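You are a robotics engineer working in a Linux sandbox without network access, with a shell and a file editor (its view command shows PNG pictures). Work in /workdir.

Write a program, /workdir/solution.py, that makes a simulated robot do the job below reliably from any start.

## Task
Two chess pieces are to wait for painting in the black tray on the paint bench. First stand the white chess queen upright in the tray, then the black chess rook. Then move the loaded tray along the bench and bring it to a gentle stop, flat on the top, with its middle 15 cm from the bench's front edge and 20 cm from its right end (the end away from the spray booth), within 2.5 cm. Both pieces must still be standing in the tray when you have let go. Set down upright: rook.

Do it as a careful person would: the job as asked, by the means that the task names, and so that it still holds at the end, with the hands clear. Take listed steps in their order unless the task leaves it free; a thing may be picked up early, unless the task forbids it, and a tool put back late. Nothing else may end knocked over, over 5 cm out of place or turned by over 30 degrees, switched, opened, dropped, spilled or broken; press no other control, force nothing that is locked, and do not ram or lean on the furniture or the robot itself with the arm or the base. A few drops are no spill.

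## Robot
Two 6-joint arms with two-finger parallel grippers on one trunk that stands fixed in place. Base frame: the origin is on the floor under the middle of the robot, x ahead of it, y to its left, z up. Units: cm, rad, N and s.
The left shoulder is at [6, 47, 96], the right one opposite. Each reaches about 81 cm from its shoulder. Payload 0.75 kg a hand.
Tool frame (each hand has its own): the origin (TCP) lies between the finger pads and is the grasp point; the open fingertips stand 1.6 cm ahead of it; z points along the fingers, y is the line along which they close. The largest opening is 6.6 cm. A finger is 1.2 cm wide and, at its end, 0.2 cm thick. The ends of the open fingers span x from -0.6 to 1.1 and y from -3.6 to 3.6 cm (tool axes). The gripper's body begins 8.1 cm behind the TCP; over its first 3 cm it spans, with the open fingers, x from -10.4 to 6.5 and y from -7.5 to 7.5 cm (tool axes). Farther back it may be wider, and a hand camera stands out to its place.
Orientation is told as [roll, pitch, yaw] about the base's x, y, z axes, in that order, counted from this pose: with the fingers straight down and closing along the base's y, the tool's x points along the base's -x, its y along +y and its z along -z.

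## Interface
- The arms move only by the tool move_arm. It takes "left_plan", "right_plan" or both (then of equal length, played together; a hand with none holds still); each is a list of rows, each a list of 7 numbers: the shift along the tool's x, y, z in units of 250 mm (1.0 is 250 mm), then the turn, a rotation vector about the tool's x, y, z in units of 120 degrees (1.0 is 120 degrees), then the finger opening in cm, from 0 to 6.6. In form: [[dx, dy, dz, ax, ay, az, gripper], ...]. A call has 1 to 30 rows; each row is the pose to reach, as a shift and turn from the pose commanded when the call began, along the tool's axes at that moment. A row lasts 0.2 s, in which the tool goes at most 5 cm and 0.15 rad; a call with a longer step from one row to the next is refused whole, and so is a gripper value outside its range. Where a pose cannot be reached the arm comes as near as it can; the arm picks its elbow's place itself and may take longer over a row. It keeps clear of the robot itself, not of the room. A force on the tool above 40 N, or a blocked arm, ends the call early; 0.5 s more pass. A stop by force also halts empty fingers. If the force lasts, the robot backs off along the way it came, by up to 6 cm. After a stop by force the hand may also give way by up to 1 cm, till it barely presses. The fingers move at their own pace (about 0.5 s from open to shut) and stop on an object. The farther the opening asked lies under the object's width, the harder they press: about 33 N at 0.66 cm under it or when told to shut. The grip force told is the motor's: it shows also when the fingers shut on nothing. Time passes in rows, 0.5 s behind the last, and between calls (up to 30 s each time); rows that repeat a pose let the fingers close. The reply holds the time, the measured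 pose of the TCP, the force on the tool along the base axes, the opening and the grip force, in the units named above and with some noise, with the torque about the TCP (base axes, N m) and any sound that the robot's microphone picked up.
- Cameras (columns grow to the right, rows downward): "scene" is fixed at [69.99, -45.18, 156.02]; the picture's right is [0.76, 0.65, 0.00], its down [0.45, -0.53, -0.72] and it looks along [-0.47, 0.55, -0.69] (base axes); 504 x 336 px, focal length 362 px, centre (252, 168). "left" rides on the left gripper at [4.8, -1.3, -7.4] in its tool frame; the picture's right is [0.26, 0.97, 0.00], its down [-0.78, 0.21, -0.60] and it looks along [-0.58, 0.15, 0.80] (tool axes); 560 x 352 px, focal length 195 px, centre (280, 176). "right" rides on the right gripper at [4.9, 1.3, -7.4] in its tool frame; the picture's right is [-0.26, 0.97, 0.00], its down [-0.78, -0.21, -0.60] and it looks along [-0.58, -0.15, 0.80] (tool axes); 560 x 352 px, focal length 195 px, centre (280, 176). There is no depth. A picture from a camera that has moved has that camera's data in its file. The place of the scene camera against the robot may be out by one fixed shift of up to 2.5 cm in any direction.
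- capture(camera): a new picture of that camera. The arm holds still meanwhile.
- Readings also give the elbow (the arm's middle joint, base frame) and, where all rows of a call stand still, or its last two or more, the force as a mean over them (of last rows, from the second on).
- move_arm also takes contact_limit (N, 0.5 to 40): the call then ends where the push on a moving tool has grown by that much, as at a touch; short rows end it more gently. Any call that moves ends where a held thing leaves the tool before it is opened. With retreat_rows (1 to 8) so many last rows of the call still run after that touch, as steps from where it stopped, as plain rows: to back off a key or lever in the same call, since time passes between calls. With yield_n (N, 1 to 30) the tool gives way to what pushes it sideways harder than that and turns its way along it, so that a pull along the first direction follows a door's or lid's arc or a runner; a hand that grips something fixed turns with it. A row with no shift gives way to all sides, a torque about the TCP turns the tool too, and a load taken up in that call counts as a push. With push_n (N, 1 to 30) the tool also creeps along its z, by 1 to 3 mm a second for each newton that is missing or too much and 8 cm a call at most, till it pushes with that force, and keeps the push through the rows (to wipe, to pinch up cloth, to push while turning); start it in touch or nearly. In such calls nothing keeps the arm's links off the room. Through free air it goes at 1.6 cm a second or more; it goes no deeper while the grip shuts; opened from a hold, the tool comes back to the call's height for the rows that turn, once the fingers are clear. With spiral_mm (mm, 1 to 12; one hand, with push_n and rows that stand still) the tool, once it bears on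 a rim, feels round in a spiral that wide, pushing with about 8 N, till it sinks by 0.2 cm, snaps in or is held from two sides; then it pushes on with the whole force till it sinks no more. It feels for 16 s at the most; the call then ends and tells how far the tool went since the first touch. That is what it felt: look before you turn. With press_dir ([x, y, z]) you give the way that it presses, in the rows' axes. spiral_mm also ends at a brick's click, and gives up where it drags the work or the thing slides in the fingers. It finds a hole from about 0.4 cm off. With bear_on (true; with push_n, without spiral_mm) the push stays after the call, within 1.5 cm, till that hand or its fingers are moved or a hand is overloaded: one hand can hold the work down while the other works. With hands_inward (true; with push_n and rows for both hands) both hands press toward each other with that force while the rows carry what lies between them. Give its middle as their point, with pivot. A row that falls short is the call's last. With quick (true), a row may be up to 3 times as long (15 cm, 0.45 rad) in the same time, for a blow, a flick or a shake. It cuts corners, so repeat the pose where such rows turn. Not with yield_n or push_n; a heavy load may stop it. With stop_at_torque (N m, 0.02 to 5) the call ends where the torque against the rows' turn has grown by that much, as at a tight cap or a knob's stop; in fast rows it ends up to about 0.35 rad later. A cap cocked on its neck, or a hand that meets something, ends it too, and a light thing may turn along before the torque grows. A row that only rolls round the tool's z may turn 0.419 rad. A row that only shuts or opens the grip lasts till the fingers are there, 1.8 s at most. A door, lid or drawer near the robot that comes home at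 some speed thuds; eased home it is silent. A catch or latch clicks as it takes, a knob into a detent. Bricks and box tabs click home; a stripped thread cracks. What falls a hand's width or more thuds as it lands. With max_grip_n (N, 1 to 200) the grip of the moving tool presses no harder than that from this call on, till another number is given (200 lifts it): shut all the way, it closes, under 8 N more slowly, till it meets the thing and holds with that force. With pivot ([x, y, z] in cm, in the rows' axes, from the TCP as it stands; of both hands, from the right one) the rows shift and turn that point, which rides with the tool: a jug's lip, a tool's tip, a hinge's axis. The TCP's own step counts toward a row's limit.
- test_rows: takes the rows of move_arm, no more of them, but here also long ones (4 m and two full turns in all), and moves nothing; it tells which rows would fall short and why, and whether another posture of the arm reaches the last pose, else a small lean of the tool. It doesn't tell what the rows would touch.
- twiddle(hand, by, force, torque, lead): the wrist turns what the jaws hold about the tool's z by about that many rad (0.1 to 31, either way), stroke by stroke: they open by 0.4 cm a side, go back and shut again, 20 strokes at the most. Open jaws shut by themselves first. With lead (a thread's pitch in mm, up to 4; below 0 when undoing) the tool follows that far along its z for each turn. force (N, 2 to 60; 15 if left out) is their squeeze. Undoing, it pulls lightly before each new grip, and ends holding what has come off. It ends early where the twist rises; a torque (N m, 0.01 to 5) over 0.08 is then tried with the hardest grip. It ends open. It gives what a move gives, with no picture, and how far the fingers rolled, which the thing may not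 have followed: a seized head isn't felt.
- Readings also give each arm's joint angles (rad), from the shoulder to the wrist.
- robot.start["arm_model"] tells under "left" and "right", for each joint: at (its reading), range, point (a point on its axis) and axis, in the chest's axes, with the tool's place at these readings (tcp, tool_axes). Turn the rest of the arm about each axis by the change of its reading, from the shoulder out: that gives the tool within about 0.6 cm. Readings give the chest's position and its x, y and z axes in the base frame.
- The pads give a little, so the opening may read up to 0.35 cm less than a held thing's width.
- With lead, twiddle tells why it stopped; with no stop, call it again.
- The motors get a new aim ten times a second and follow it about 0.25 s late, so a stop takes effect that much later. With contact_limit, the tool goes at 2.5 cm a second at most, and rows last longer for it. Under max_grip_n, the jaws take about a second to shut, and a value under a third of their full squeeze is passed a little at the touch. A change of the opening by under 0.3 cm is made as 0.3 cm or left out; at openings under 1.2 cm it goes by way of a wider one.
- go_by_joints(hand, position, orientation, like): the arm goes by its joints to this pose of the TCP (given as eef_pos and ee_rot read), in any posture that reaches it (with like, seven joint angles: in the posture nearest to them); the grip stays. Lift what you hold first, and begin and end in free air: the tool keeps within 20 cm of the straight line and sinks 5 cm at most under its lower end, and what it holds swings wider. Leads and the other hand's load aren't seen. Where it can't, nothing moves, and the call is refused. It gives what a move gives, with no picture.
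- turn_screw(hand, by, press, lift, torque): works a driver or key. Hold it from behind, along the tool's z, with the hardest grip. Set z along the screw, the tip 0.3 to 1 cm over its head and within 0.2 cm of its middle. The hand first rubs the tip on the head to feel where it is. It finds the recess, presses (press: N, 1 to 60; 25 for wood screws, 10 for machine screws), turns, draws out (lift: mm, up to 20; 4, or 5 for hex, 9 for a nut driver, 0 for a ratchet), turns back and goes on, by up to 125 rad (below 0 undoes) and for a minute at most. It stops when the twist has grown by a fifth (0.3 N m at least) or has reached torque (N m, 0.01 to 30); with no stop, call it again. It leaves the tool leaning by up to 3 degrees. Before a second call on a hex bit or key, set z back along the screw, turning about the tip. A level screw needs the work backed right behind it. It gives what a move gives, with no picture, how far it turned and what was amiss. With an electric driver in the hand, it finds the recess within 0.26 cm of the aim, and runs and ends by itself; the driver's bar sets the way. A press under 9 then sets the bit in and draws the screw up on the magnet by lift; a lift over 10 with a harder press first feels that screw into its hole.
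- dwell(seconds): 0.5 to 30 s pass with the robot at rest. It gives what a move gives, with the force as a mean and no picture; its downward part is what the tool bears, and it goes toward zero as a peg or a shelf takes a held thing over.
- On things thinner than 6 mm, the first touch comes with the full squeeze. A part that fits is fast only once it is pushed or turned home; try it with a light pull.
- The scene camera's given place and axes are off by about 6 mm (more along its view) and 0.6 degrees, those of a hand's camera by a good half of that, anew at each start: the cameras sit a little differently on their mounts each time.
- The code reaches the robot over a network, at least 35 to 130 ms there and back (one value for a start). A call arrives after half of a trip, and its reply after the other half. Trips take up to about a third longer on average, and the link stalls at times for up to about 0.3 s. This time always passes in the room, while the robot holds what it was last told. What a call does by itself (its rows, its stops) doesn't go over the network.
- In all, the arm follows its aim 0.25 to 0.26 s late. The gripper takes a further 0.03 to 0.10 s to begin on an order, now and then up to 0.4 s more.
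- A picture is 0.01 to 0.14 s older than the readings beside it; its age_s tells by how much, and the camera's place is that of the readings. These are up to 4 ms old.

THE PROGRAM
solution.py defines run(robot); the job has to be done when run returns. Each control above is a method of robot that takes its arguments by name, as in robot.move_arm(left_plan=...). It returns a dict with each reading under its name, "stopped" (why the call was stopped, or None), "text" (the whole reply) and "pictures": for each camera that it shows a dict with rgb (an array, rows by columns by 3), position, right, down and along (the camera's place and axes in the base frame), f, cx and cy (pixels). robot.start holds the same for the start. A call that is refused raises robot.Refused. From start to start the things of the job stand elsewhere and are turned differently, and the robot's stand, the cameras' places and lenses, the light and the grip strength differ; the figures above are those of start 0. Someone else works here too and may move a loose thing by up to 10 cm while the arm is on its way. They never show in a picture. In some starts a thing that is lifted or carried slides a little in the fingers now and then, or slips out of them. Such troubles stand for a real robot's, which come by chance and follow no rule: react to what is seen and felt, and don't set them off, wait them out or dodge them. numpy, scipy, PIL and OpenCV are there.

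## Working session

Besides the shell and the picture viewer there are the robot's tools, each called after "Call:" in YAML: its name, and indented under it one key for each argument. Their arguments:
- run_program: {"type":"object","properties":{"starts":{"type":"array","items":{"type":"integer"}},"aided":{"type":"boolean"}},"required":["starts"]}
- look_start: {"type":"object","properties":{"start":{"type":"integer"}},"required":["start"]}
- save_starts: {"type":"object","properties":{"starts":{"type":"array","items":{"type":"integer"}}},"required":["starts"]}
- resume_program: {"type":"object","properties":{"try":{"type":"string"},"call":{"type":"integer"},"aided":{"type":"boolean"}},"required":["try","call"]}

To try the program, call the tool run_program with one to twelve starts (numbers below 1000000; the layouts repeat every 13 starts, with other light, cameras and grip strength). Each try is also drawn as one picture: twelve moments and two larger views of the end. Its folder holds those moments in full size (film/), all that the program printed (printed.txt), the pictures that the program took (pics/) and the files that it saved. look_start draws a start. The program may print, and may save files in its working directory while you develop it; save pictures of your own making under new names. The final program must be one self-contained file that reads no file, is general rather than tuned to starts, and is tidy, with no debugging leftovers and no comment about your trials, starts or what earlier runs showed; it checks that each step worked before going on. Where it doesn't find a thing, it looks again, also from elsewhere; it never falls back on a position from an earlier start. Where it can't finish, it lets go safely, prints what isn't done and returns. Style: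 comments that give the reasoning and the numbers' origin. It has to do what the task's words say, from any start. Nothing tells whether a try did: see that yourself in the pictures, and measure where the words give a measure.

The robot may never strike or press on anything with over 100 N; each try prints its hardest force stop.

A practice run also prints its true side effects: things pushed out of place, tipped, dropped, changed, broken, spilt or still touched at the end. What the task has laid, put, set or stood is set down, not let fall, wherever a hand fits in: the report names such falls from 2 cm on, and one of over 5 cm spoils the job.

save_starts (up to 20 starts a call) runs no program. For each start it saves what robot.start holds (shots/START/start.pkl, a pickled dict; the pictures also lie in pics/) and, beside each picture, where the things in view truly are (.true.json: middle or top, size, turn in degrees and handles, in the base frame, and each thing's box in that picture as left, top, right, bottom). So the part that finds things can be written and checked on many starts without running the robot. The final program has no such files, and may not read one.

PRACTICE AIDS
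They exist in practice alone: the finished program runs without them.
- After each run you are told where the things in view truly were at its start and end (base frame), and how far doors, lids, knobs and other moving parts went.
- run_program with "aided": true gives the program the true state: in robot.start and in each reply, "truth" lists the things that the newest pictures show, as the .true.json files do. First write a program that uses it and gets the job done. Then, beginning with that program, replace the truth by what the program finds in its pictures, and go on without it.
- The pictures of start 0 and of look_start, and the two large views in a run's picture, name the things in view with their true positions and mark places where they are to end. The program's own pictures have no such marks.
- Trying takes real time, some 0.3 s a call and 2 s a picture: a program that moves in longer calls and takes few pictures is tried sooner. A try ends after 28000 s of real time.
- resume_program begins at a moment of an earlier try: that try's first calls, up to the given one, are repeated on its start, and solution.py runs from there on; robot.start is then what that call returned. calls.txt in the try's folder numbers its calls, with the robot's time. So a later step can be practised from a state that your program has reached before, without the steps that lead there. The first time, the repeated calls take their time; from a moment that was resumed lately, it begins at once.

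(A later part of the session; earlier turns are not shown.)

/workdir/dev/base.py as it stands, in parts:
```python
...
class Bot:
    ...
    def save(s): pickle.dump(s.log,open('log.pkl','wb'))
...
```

View /workdir/dev/chk/412.png

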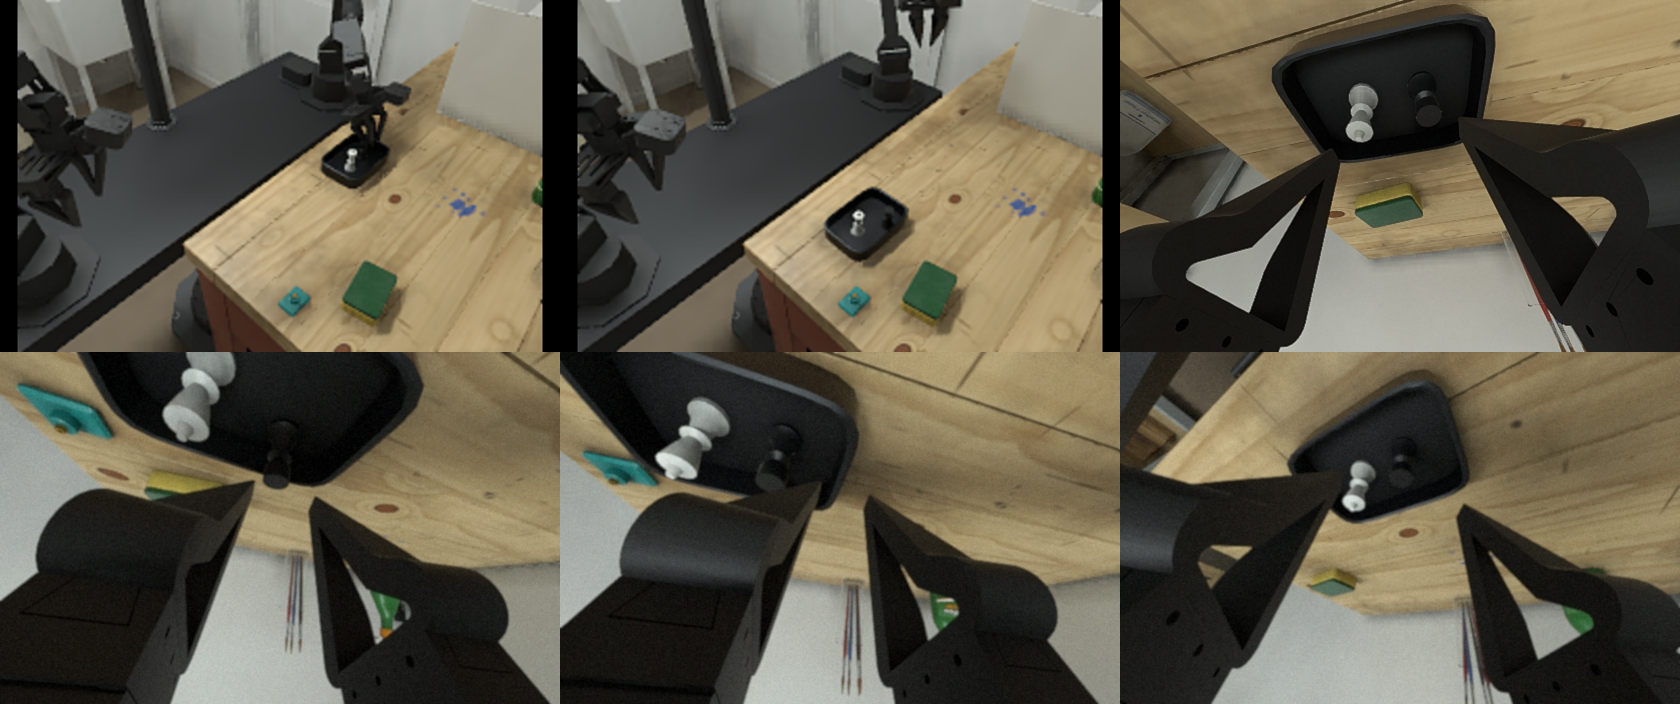

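View /workdir/runs/034_start420/film.png

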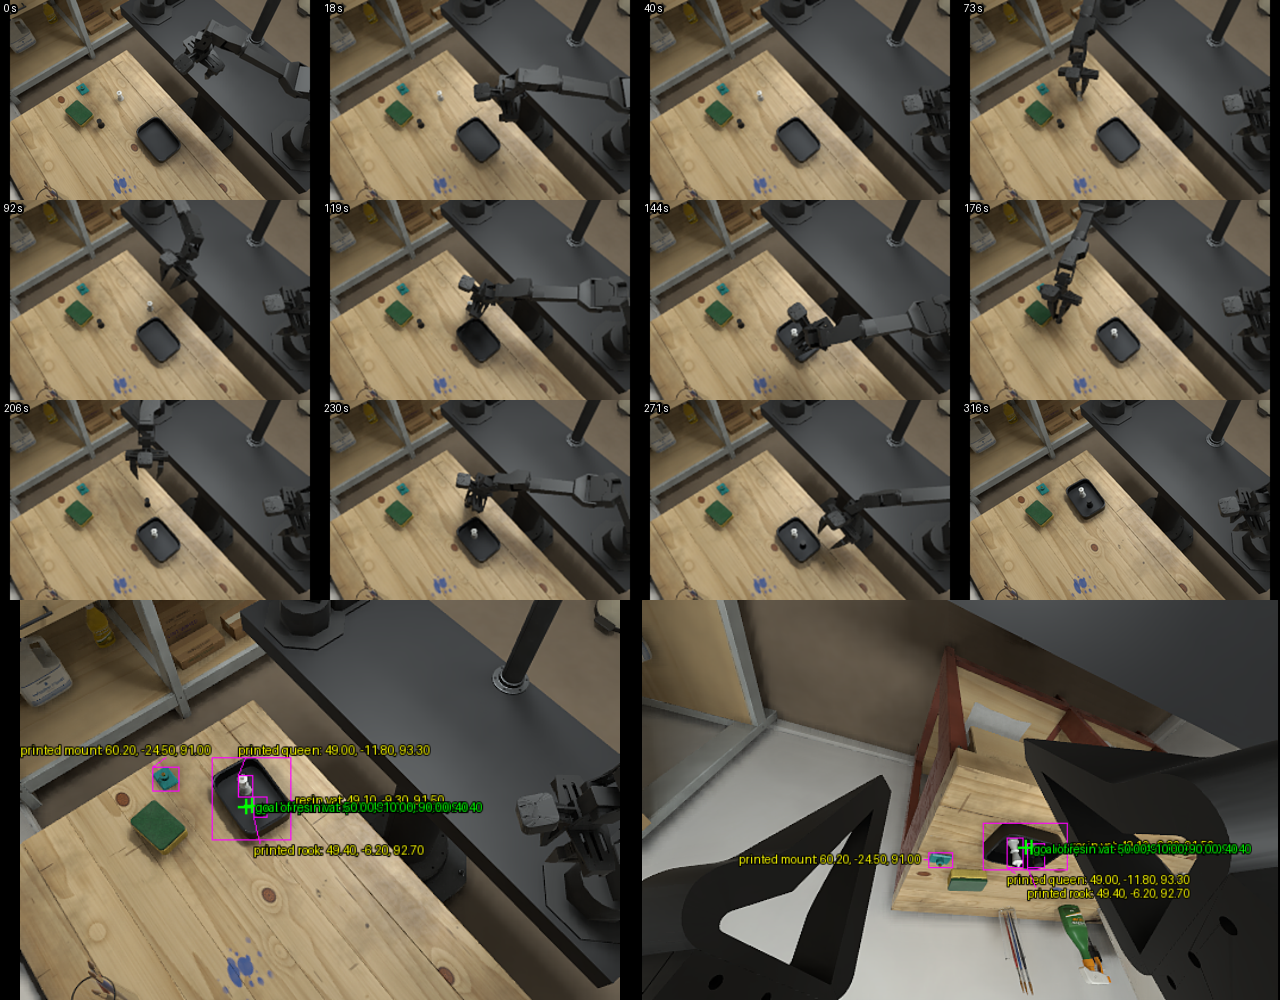

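View /workdir/runs/033_start407/film.png

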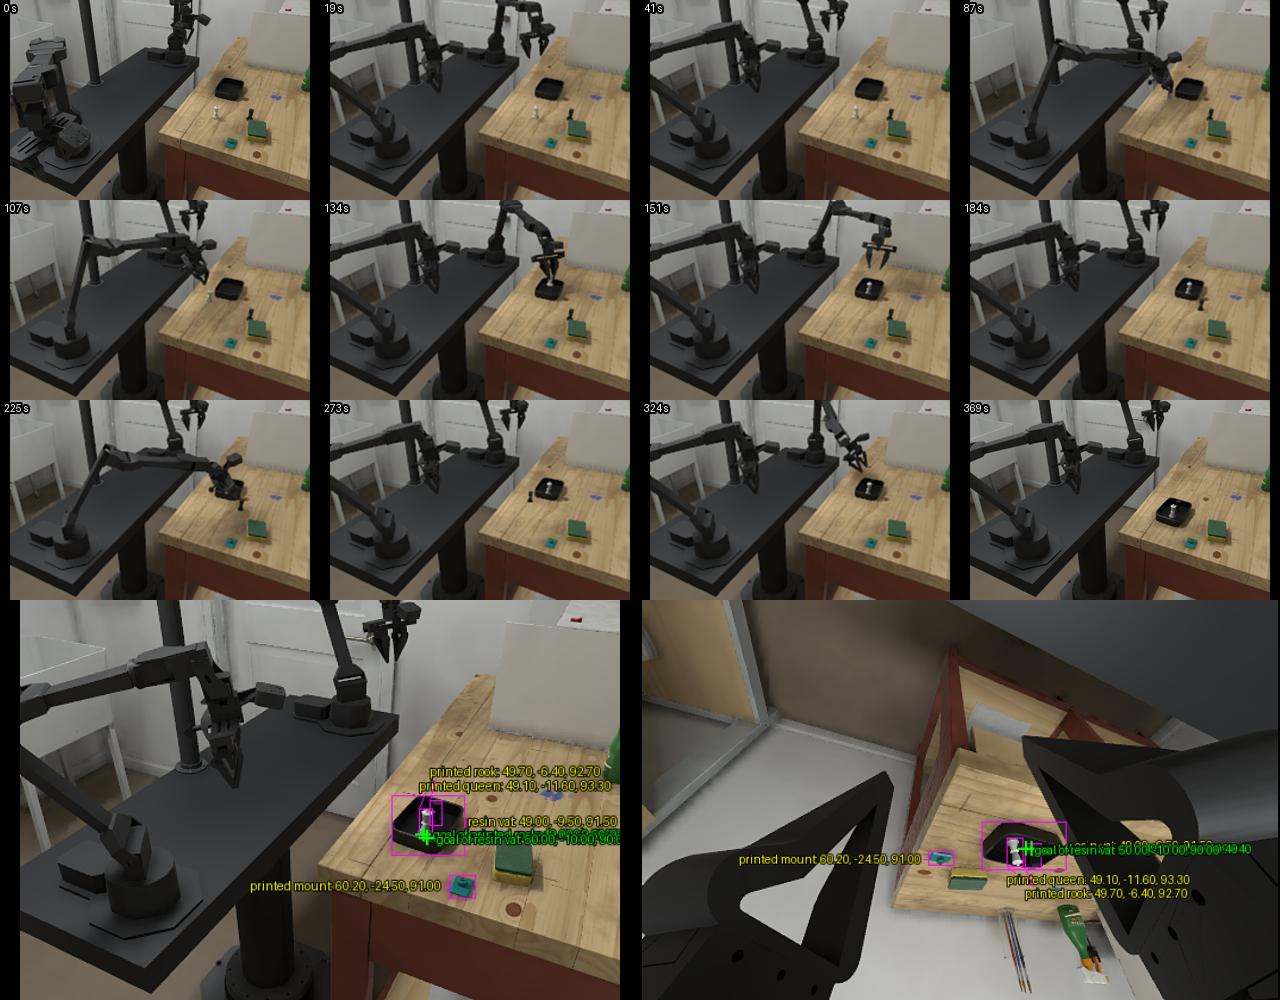

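```bash
cd /workdir; python - <<'E'
from PIL import Image
import numpy as np
d='runs/034_start412/'
items=[('pics/087_left.png',None),('pics/089_left.png',None),('pics/092_left.png',None),('pics/095_left.png',None),('pics/105_left.png',None),('pics/110_right.png',None),('pics/112_right.png',None),('pics/114_right.png',None),('pics/119_left.png',None),('pics/134_left.png',None),('pics/140_left.png',None),('pics/144_left.png',None)]
W=Image.new('RGB',(560*3,352*4))
for i,(f,_) in enumerate(items):
    a=np.asarray(Image.open(d+f).convert('RGB')).astype(float)/255
    a=(a**0.5*255).astype('uint8')
    W.paste(Image.fromarray(a),((i%3)*560,(i//3)*352))
W.save('dev/chk/412b.png')
im=Image.open(d+'film/08_236s.png').convert('RGB').crop((290,190,430,310)).resize((840,720),Image.LANCZOS)
im2=Image.open(d+'film/11_353s.png').convert('RGB').crop((290,190,430,310)).resize((840,720),Image.LANCZOS)
W=Image.new('RGB',(1680,720)); 
for i,x in enumerate((im,im2)):
    a=np.asarray(x).astype(float)/255
    W.paste(Image.fromarray((a**0.5*255).astype('uint8')),(840*i,0))
W.save('dev/chk/412c.png')
E
grep -n "^def \|^class \|    def " solution.py
```

```text
26:class Trouble(Exception):
32:def turn(vector):
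36:def turn_vector(matrix):
40:def orthonormal(matrix):
45:def wrap(angle, period=2 * np.pi):
49:def bearing(vector):
53:def level(heading):
57:class Pose:
60:    def __init__(self, place, axes=np.eye(3)):
63:    def __call__(self, points):
66:    def __matmul__(self, other):
69:    def inverse(self):
72:    def shifted(self, shift):
75:    def changed(self, change):
79:    def change_to(self, other):
82:    def toward(self, other, share):
89:def hand_axes(heading, lean):
94:def lean_of(hand):
98:def rolled(hand, angle):
102:def unrolled(hand):
111:def climb(score, spread, first=1500, rounds=10):
140:def camera_pose(picture):
145:def on_finger(points, side, width):
149:def sample(image, pixels):
155:def blurred(image, sigma):
159:def fill_slices(canvas, pixels, value):
165:class View:
168:    def __init__(self, picture, arm):
174:    def hand(self):
177:    def camera(self):
180:    def project(self, points, camera=None):
184:    def rays(self, pixels):
189:    def uncovered(self, things, margin):
197:    def classify(self):
229:def calibrate_mount(arm, views):
240:    def score(shifts):
264:def land(places, lines):
269:def footprint(view):
276:def grain(view, on_top):
290:def likeness(one, other, reach):
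305:def matches(one, other, reach):
323:def errors_spread(degrees, cm):
327:class GrainMap:
330:    def __init__(self):
334:    def clear(self):
337:    def add(self, view):
343:    def picture(self):
346:    def backdrop(self, view):
355:    def search(self, views, spread):
365:        def score(changes):
377:    def locate(self, view):
391:            def misfit(error):
405:    def adjust(self, views, reach):
426:        def misfit(flat, trust):
452:    def build(self, first, second):
471:def overhead(frees, image_of, height=0.0):
484:def cells_of(points):
489:def find_edge(views, middle, heading, play):
502:        def score(changes):
517:def find_corner(views):
542:def turned_rings(profile):
548:def tray_rings():
556:def facing(eye, points):
565:def outline(eye, rings):
578:class Thing:
581:    def __init__(self, name, cue, rings):
586:    def middle(self, pose=None):
589:    def upright(self, pose=None):
592:    def edges(self, eye, pose):
597:    def by_outline(self, view, pose, blur):
605:        def judge(pixels, free):
613:    def fit(self, frees, method, pose, spread, shares=(1.0, 0.25, 0.08)):
630:            def measure(changes):
644:class Tray(Thing):
645:    def __init__(self):
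648:    def edges(self, eye, pose):
655:    def covers(self, view, rings, inset):
662:    def zones(self, view):
667:    def is_astray(self, view, free):
678:class Piece(Thing):
681:    def __init__(self, name, cue, profile, head):
692:    def resting(self, floor, heading=0.0, tilt=0.0):
698:    def by_shading(self, view, pose, blur):
720:        def judge(pixels, zones):
738:def on_bench_spread(degrees, cm):
742:def blobs(frees, cue, height, size, on_top, count):
765:class Link:
768:    def __init__(self, robot):
771:    def call(self, control, **arguments):
779:class Arm:
782:    def __init__(self, link, name):
804:    def read(self):
809:    def pose(self):
812:    def width(self):
815:    def joints(self):
818:    def forward(self, joints):
828:    def solve(self, target, joints):
841:    def span(self, pose):
845:    def friction(self, pose):
854:    def twist(self, pose):
858:    def strain(self, pose):
873:    def play(self, poses, **options):
879:        def command(aim):
902:    def glide(self, target, speed=8.0, **options):
915:    def go(self, target, speed=8.0, within=np.inf):
930:    def roll_steps(self, goal):
939:    def hold_still(self, count, **options):
943:    def set_jaws(self, opening, **options):
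947:    def touch_down(self):
964:def hand_points(width):
975:def solid_points(thing):
980:def clutter(views, on_top, things):
995:class Room:
998:    def __init__(self, clouds, things):
1002:    def gaps(self, poses, points):
1020:class Scene:
1023:    def __init__(self, arms):
1034:    def chart(self, left, right):
1041:    def inside_edges(self, points, corner=None):
1045:    def inward(self, point, cm):
1049:    def inside_tray(self, points):
1057:    def through_wall(self, piece, pose):
1063:    def floor_under(self, point):
1066:    def let_rest(self, piece, pose):
1071:    def stands_in_tray(self, piece):
1075:    def tray_miss(self):
1078:    def others(self, *but):
1081:    def room(self, *but):
1084:    def slots(self, piece):
1092:    def free_places(self, piece, badness):
1104:    def black_on_black(self, thing, pose=None):
1108:    def usable(self, thing, views):
1113:    def best_fit(self, thing, views, poses, spread):
1124:        def ranked(starts, shares):
1132:    def refit(self, thing, views, cm):
1136:    def follow(self, thing, views, cm=0.6, least=GOOD_MARK):
1143:    def has_moved(self, thing, view):
1153:    def find_tray(self, views):
1160:    def find_piece(self, piece, views, places):
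1174:    def find(self, thing, views):
1191:    def missing(self, things, views):
1217:def backed(hand, distance=LOOK_BACK):
1221:def opening_for(piece, hand):
1228:def cheapest(options):
1233:def cost_of(arm, room, hand, width, lift=CARRY_HEIGHT):
1250:def grips(piece, lean, tilt):
1270:def plan_put(arm, room, piece, hold, places, tilt):
1283:def plan_move(arms, room, piece, places, tilt):
1295:def plan_slide(arms, scene, way):
1313:def plan_lookouts(arm, point):
1325:def plan_path(arm, room, end, points, lifts, allowed=lambda _: True):
1368:class Job:
1369:    def __init__(self, robot):
1380:    def station(arm, x, y, height, heading):
1383:    def picture(self, arm):
1386:    def look(self, arm):
1393:    def look_from(self, arm, poses):
1402:    def inspect(self, point):
1405:    def first_views(self, farther):
1427:    def survey(self, attempt):
1441:    def take_stock(self, things, views):
1458:    def alarm(self, thing):
1464:    def check(self, arm, but=None):
1472:    def aim_at(self, piece, arm, cm):
1483:    def travel(self, arm, target):
1494:    def grip(self, arm, widths, what):
1499:    def release(self, arm):
1510:    def pick_up(self, piece, arm, pick):
1529:    def carry(self, piece, arm, hold, put):
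1533:        def lifted(hand):
1537:        def take_through(poses, speed=7, within=np.inf):
1554:    def set_down(self, piece, arm, hold, put):
1562:    def move_piece(self, piece, arm, pick, places, tilt=0.0):
1583:    def bring(self, piece):
1609:    def slide_tray(self):
1642:    def to_do(self):
1655:    def free_hands(self):
1663:    def work(self):
1682:    def finish(self):
1697:def run(robot):
```

View /workdir/dev/chk/412b.png

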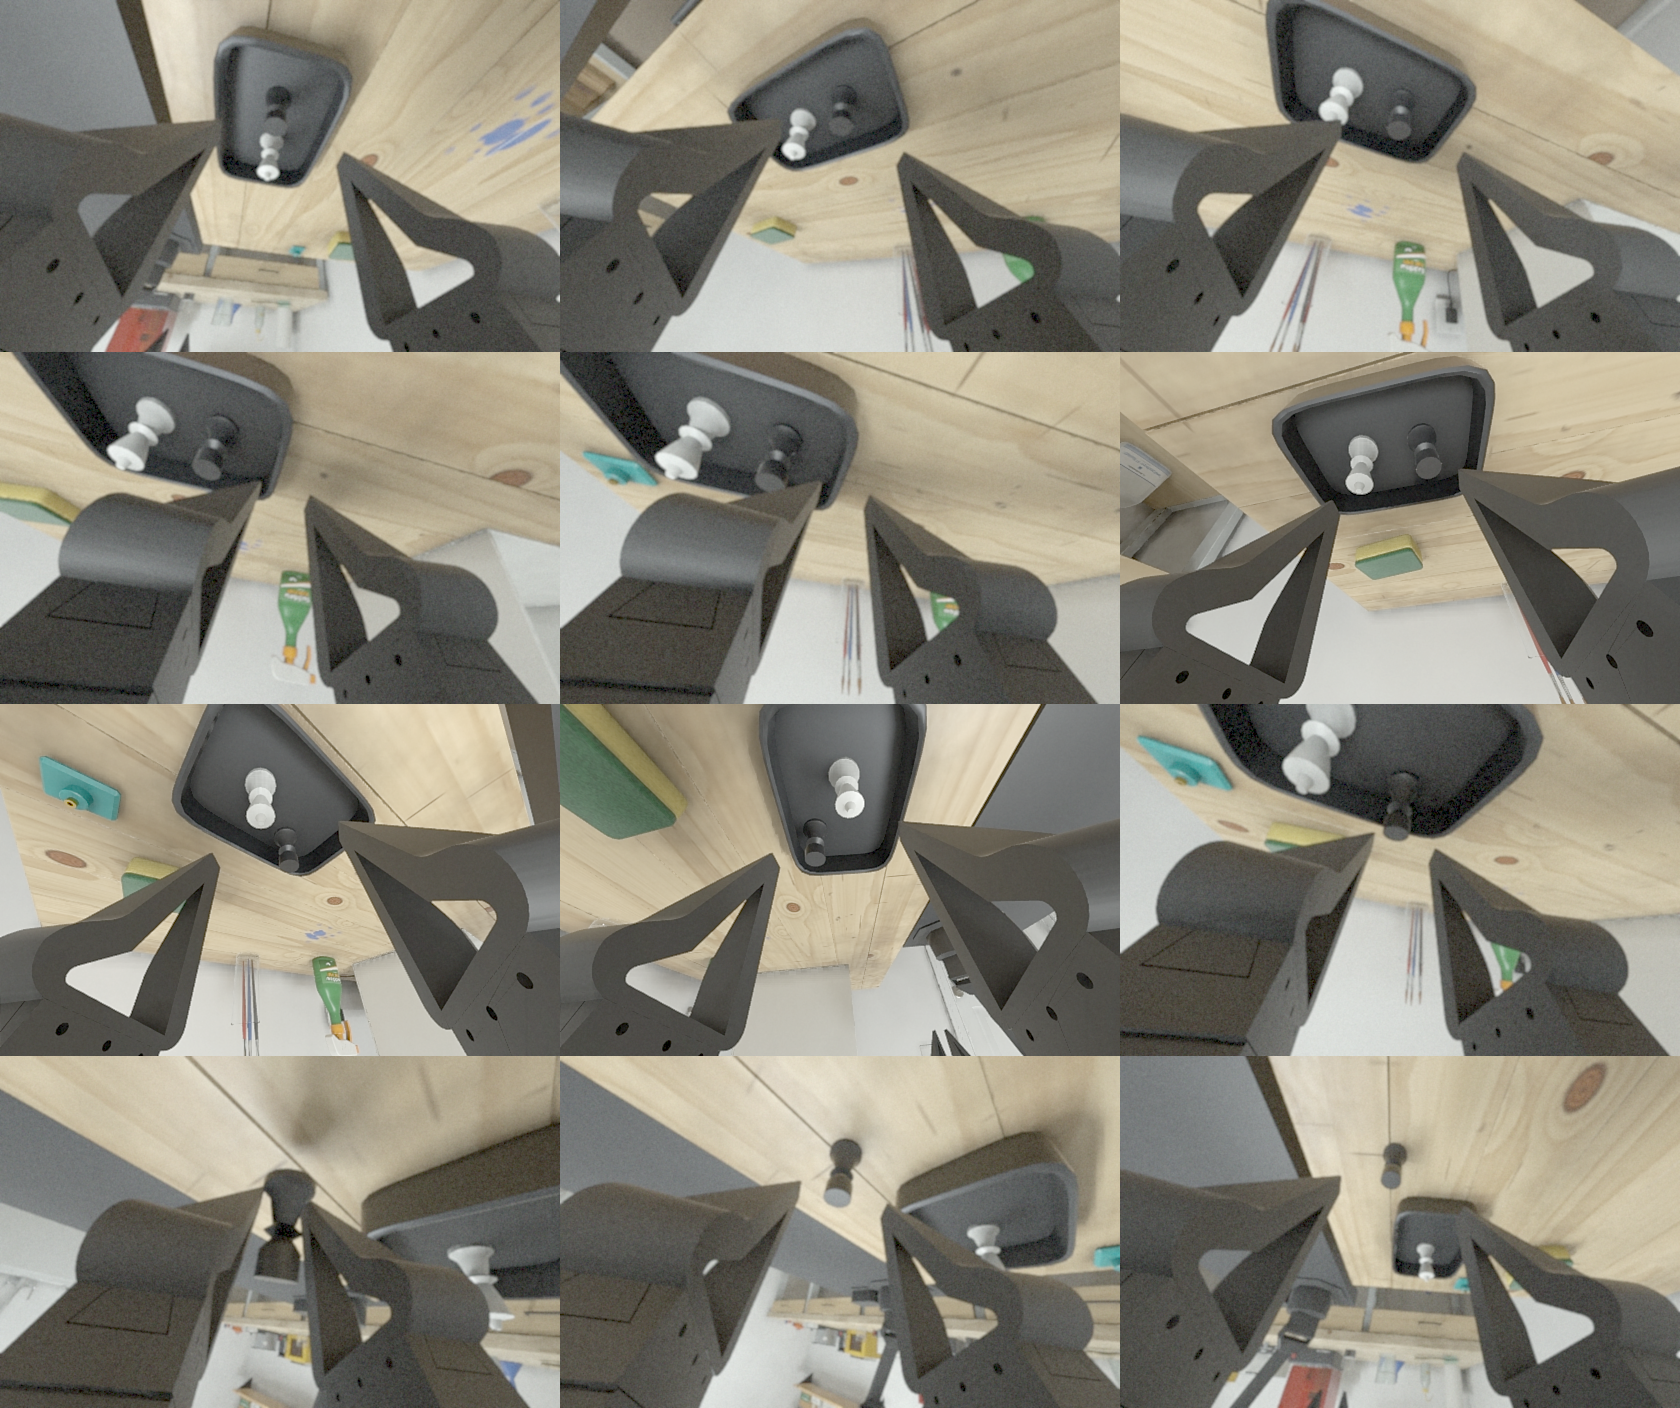

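View /workdir/dev/chk/412c.png

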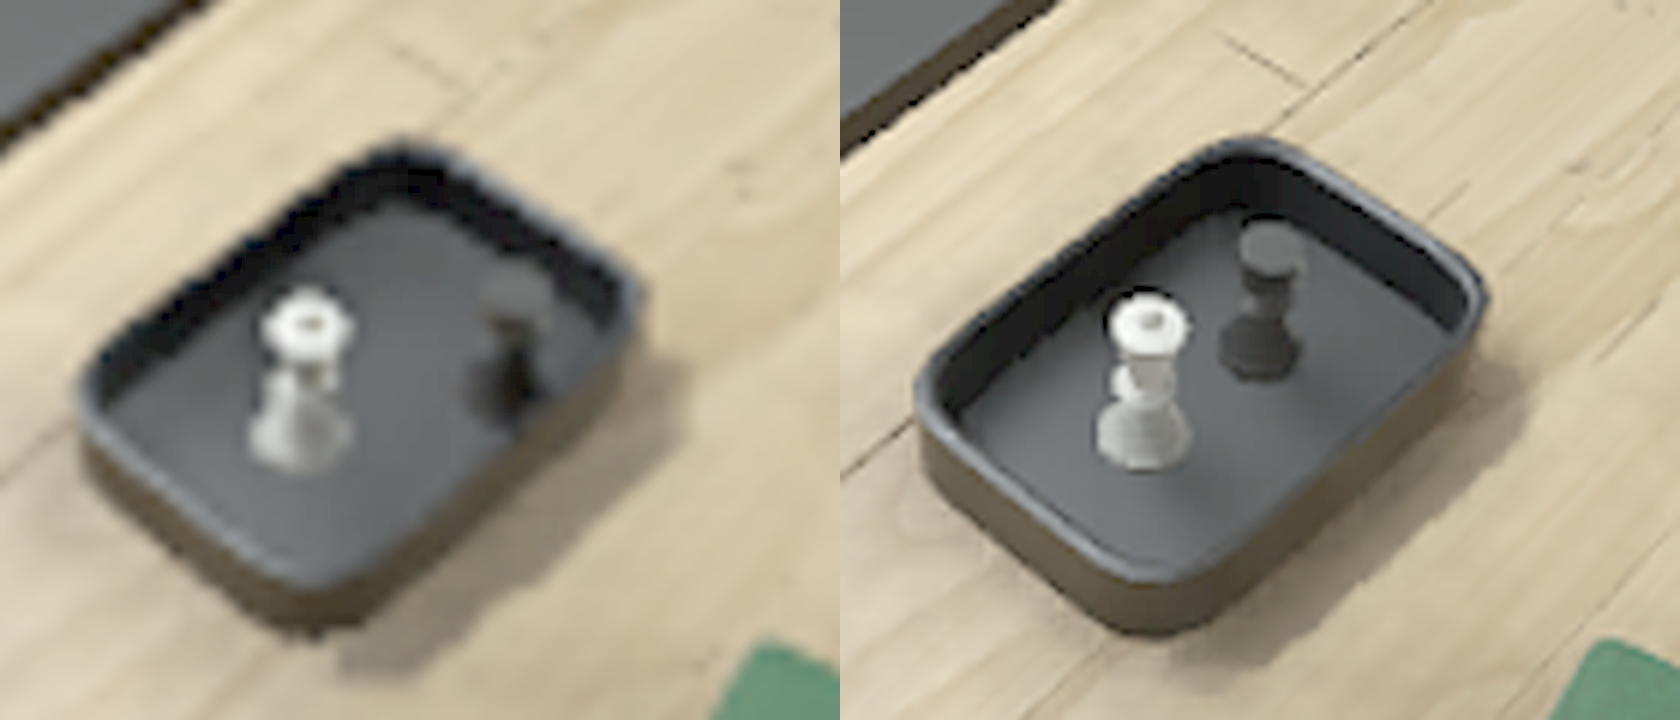

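```bash
cd /workdir; sed -n 1020,1215p solution.py
```

```text
class Scene:
    """What is known of the bench and of the things on it."""

    def __init__(self, arms):
        # Things are sought as far out as a hand can grip; beyond, the white wall begins.
        self.in_reach = np.min([np.linalg.norm(GRID - arm.shoulder, axis=-1)
                                for arm in arms], 0) < 80
        self.map = GrainMap()
        self.tray = Tray()
        self.queen = Piece("queen", "white", QUEEN_PROFILE, 4.5)
        self.rook = Piece("rook", "dark", ROOK_PROFILE, 4.0)
        self.things = [self.tray, self.queen, self.rook]
        self.corner = self.clutter = None

    def chart(self, left, right):
        self.map, views = GrainMap(), left + right
        self.map.build(left, right)
        self.map.on_top = self.inside_edges(GRID, find_corner(views)) > 0.75
        self.map.adjust(views, 3)
        self.corner = find_corner(views)

    def inside_edges(self, points, corner=None):
        """How far points are from the nearer of the front edge and the right end."""
        return (corner or self.corner).inverse()(points)[..., :2].min(-1)

    def inward(self, point, cm):
        """The shift that takes a point at least so far from the front edge and the right end."""
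        return self.corner.axes[:, :2] @ (cm - self.corner.inverse()(point)[:2]).clip(0)

    def inside_tray(self, points):
        """How far points are inside the tray's walls; below 0 outside them."""
        if self.tray.pose is None:
            return np.full(np.shape(points)[:-1], -np.inf)
        beyond = (np.abs(self.tray.pose.inverse()(points)) - TRAY_CORE)[..., :2]
        return (TRAY_CORNER - TRAY_WALL - np.linalg.norm(beyond.clip(0), axis=-1)
                - beyond.max(-1).clip(None, 0))

    def through_wall(self, piece, pose):
        """Whether a piece would reach right through the tray's wall, as only a false fit can."""
        points = pose(piece.rings)
        depths = self.inside_tray(points[points[..., 2] < TOP + TRAY_HEIGHT - 0.3])
        return (depths > 0).any() and (depths < -TRAY_WALL).any()

    def floor_under(self, point):
        return np.array([point[0], point[1], TOP + TRAY_FLOOR * (self.inside_tray(point) > 0)])

    def let_rest(self, piece, pose):
        """Expect a piece that is let go in this pose to stand or lie right below."""
        rest = (0.0, 0.0) if piece.upright(pose) else (bearing(pose.axes[:, 2]), LYING)
        piece.pose = piece.resting(self.floor_under(piece.middle(pose)), *rest)

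    def stands_in_tray(self, piece):
        """Upright, with its foot (1.3 cm in radius) within the walls, give or take 0.3 cm."""
        return piece.upright() and self.inside_tray(piece.pose.place) > 1.0

    def tray_miss(self):
        return (self.corner(GOAL) - self.tray.pose.place) * [1, 1, 0]

    def others(self, *but):
        return [thing for thing in self.things if thing not in but and thing.pose is not None]

    def room(self, *but):
        return Room([] if self.clutter is None else [self.clutter], self.others(*but))

    def slots(self, piece):
        """Places in the tray that leave the fingers room beside the other piece."""
        other = self.rook if piece is self.queen else self.queen
        shares = [(0, -1), (0, 1), (0.5, -1.4), (-0.5, -1.4), (0.5, 1.4), (-0.5, 1.4)]
        places = self.tray.pose([[SLOT * x, SLOT * y, TRAY_FLOOR] for x, y in shares])
        gaps = cKDTree(other.pose(solid_points(other))).query(places + UP)[0]
        return list(places[gaps > 3.0][:2])

    def free_places(self, piece, badness):
        """Some good places on the bare bench, 4 cm clear of all else and well off its edges."""
        places, best = GRID[::8, ::8].reshape(-1, 3), []
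        places = places[self.inside_edges(places) > 9]
        gaps = self.room(piece).tree.query(places + UP, distance_upper_bound=9)[0]
        for place in sorted(places[gaps > 5.3], key=badness):
            if len(best) < 5 and all(np.linalg.norm(place - other) > 5 for other in best):
                best.append(place)
        return best

    # Fitting

    def black_on_black(self, thing, pose=None):
        """The rook in the tray: it takes several views from near by to be sure of it there."""
        return thing is self.rook and self.inside_tray(thing.middle(pose)) > 0

    def usable(self, thing, views):
        """The pixels of each view that can show a thing's outline."""
        hiding = self.others(thing) if thing.cue == "dark" else []
        return {view: view.uncovered(hiding, 5) * view.backdrop for view in views}

    def best_fit(self, thing, views, poses, spread):
        """The best fit from any of these poses: the pose, its mark, and how well it is seen."""
        if self.black_on_black(thing, poses[0]):
            # From farther than 30 cm the rook's shading is lost in the grain of the picture.
            method, frees = thing.by_shading, {
                view: view.uncovered(self.others(thing, self.tray), 5)
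                * self.tray.zones(view) for view in views
                if np.linalg.norm(view.camera().place - self.tray.pose.place) < 30}
        else:
            method, frees = thing.by_outline, self.usable(thing, views)

        def ranked(starts, shares):
            fits = (thing.fit(frees, method, start, spread, shares) for start in starts)
            fits = [(pose, mark * (thing is self.tray or not self.through_wall(thing, pose)), shown)
                    for pose, mark, shown in fits]
            return sorted(fits, key=lambda fit: -fit[1] * fit[2])

        return ranked([pose for pose, _, _ in ranked(poses, (1.0,))[:3]], (0.25, 0.08))[0]

    def refit(self, thing, views, cm):
        round_ = thing is not self.tray and thing.upright()
        return self.best_fit(thing, views, [thing.pose], on_bench_spread(0 if round_ else 5, cm))

    def follow(self, thing, views, cm=0.6, least=GOOD_MARK):
        """Measure a thing anew near its last place; returns whether it is there."""
        pose, mark, _ = self.refit(thing, views, cm)
        if mark > least:
            thing.pose = pose
        return mark > least

    def has_moved(self, thing, view):
        """Whether this one view shows plainly that a thing is no longer at its place."""
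        if self.black_on_black(thing) or np.linalg.norm(view.camera().place - thing.middle()) > 40:
            return False
        if thing is self.tray:
            return thing.is_astray(view, self.usable(thing, [view])[view])
        pose, mark, shown = self.refit(thing, [view], 0.4)
        return shown > 0.5 and (mark < POOR_MARK or mark > GOOD_MARK and np.linalg.norm(
            thing.middle(pose) - thing.middle()) > 1.5)

    def find_tray(self, views):
        places = blobs({view: view.free for view in views}, "dark", 2.0, 12.0,
                       self.map.on_top & self.in_reach, 2)
        poses = [Pose(place, turn(angle * DEG * UP)) for place in places for angle in (-60, 0, 60)]
        pose, mark, shown = self.best_fit(self.tray, views, poses, on_bench_spread(25, 2))
        return Pose(pose.place, turn(wrap(bearing(pose.axes[:, 0]), np.pi) * UP)), mark, shown

    def find_piece(self, piece, views, places):
        """The best fit near these places: standing, else lying, else propped on the tray's rim."""
        by_tray, fits = [place for place in places if self.inside_tray(place) > -3], []
        propped = on_bench_spread(20, 1.2) + [0, 12 * DEG, 0, 0, 0, 0.3]
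        for spots, tilts, spread in ((places, [0.0], on_bench_spread(0, 1.2)),
                                     (places, [LYING], on_bench_spread(20, 1.2)),
                                     (by_tray, [60 * DEG, 125 * DEG], propped)):
            poses = [piece.resting(self.floor_under(spot), heading * DEG, tilt) for spot in spots
                     for tilt in tilts for heading in (range(0, 360, 45) if tilt else [0])]
            if poses and not any(mark > 0.65 for _, mark, _ in fits):
                fits.append(self.best_fit(piece, views, poses, spread))
        # One view alone cannot tell a standing piece from a lying one, or from a stain.
        return max(fits, key=lambda fit: fit[1] * min(fit[2], 2), default=(None, 0.0, 0.0))

    def find(self, thing, views):
        """Search the whole top; returns whether the thing was found."""
        if thing is self.tray:
            pose, mark, shown = self.find_tray(views)
        else:
            places = blobs(self.usable(thing, views), thing.cue, 1.2, 3.0,
                           self.map.on_top & self.in_reach, 6)
            places = [p for p in places if thing is self.queen or self.inside_tray(p) < 0]
            pose, mark, shown = self.find_piece(thing, views, places)
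            if mark < FOUND_MARK and thing is self.rook and self.tray.pose is not None:
                places = self.tray.pose([[x, y, 0] for x in (-1.8, 1.8) for y in (-4, 0, 4)])
                pose, mark, shown = self.find_piece(thing, views, places)
        found = mark > FOUND_MARK and shown > 1.2
        if found:
            thing.pose = pose
        return found

    def missing(self, things, views):
        """Measure things anew, near their last places or else anywhere; returns those not seen.

        A fallen piece is always sought afresh, as it may have rolled or been mistaken.
        """
        return [thing for thing in things
                if not (thing.pose and thing.upright() and self.follow(thing, views))
                and not self.find(thing, views)]


# -------------------------------------------------------------------------------- planning

PAD = np.array([0.22, 0.0, 0.0])    # the middle of the pads, in tool axes
LOOK_BACK = 7.0       # the hand comes and goes along its fingers, from this far back
LOOK_HEIGHT = 12.0    # fingers this high are well over the tray and the pieces
PIECE_OPENING = 4.6   # 1.3 cm to spare on each side of a head, and slim enough between pieces
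LYING_OPENING = 3.2   # a lying piece cannot be knocked over, and may be close to a wall
WALL_OPENING = 2.6    # 1 cm to spare on each side of the tray's wall
MOST_SLIDE = 1.6      # a piece may slide in the fingers; by more, its head is past their tips
CARRY_HEIGHT = TRAY_HEIGHT + MOST_SLIDE    # low, but surely over the rim
LEAST_GAP = 0.6
HEADINGS = np.arange(24) * 15 * DEG
# Half a roll of the hand tips what it holds by twice the lean: at 45, it stands a lying piece up.
LEANS = np.array([5, 15, 25, 35, 45, 55, 62, 68]) * DEG
```

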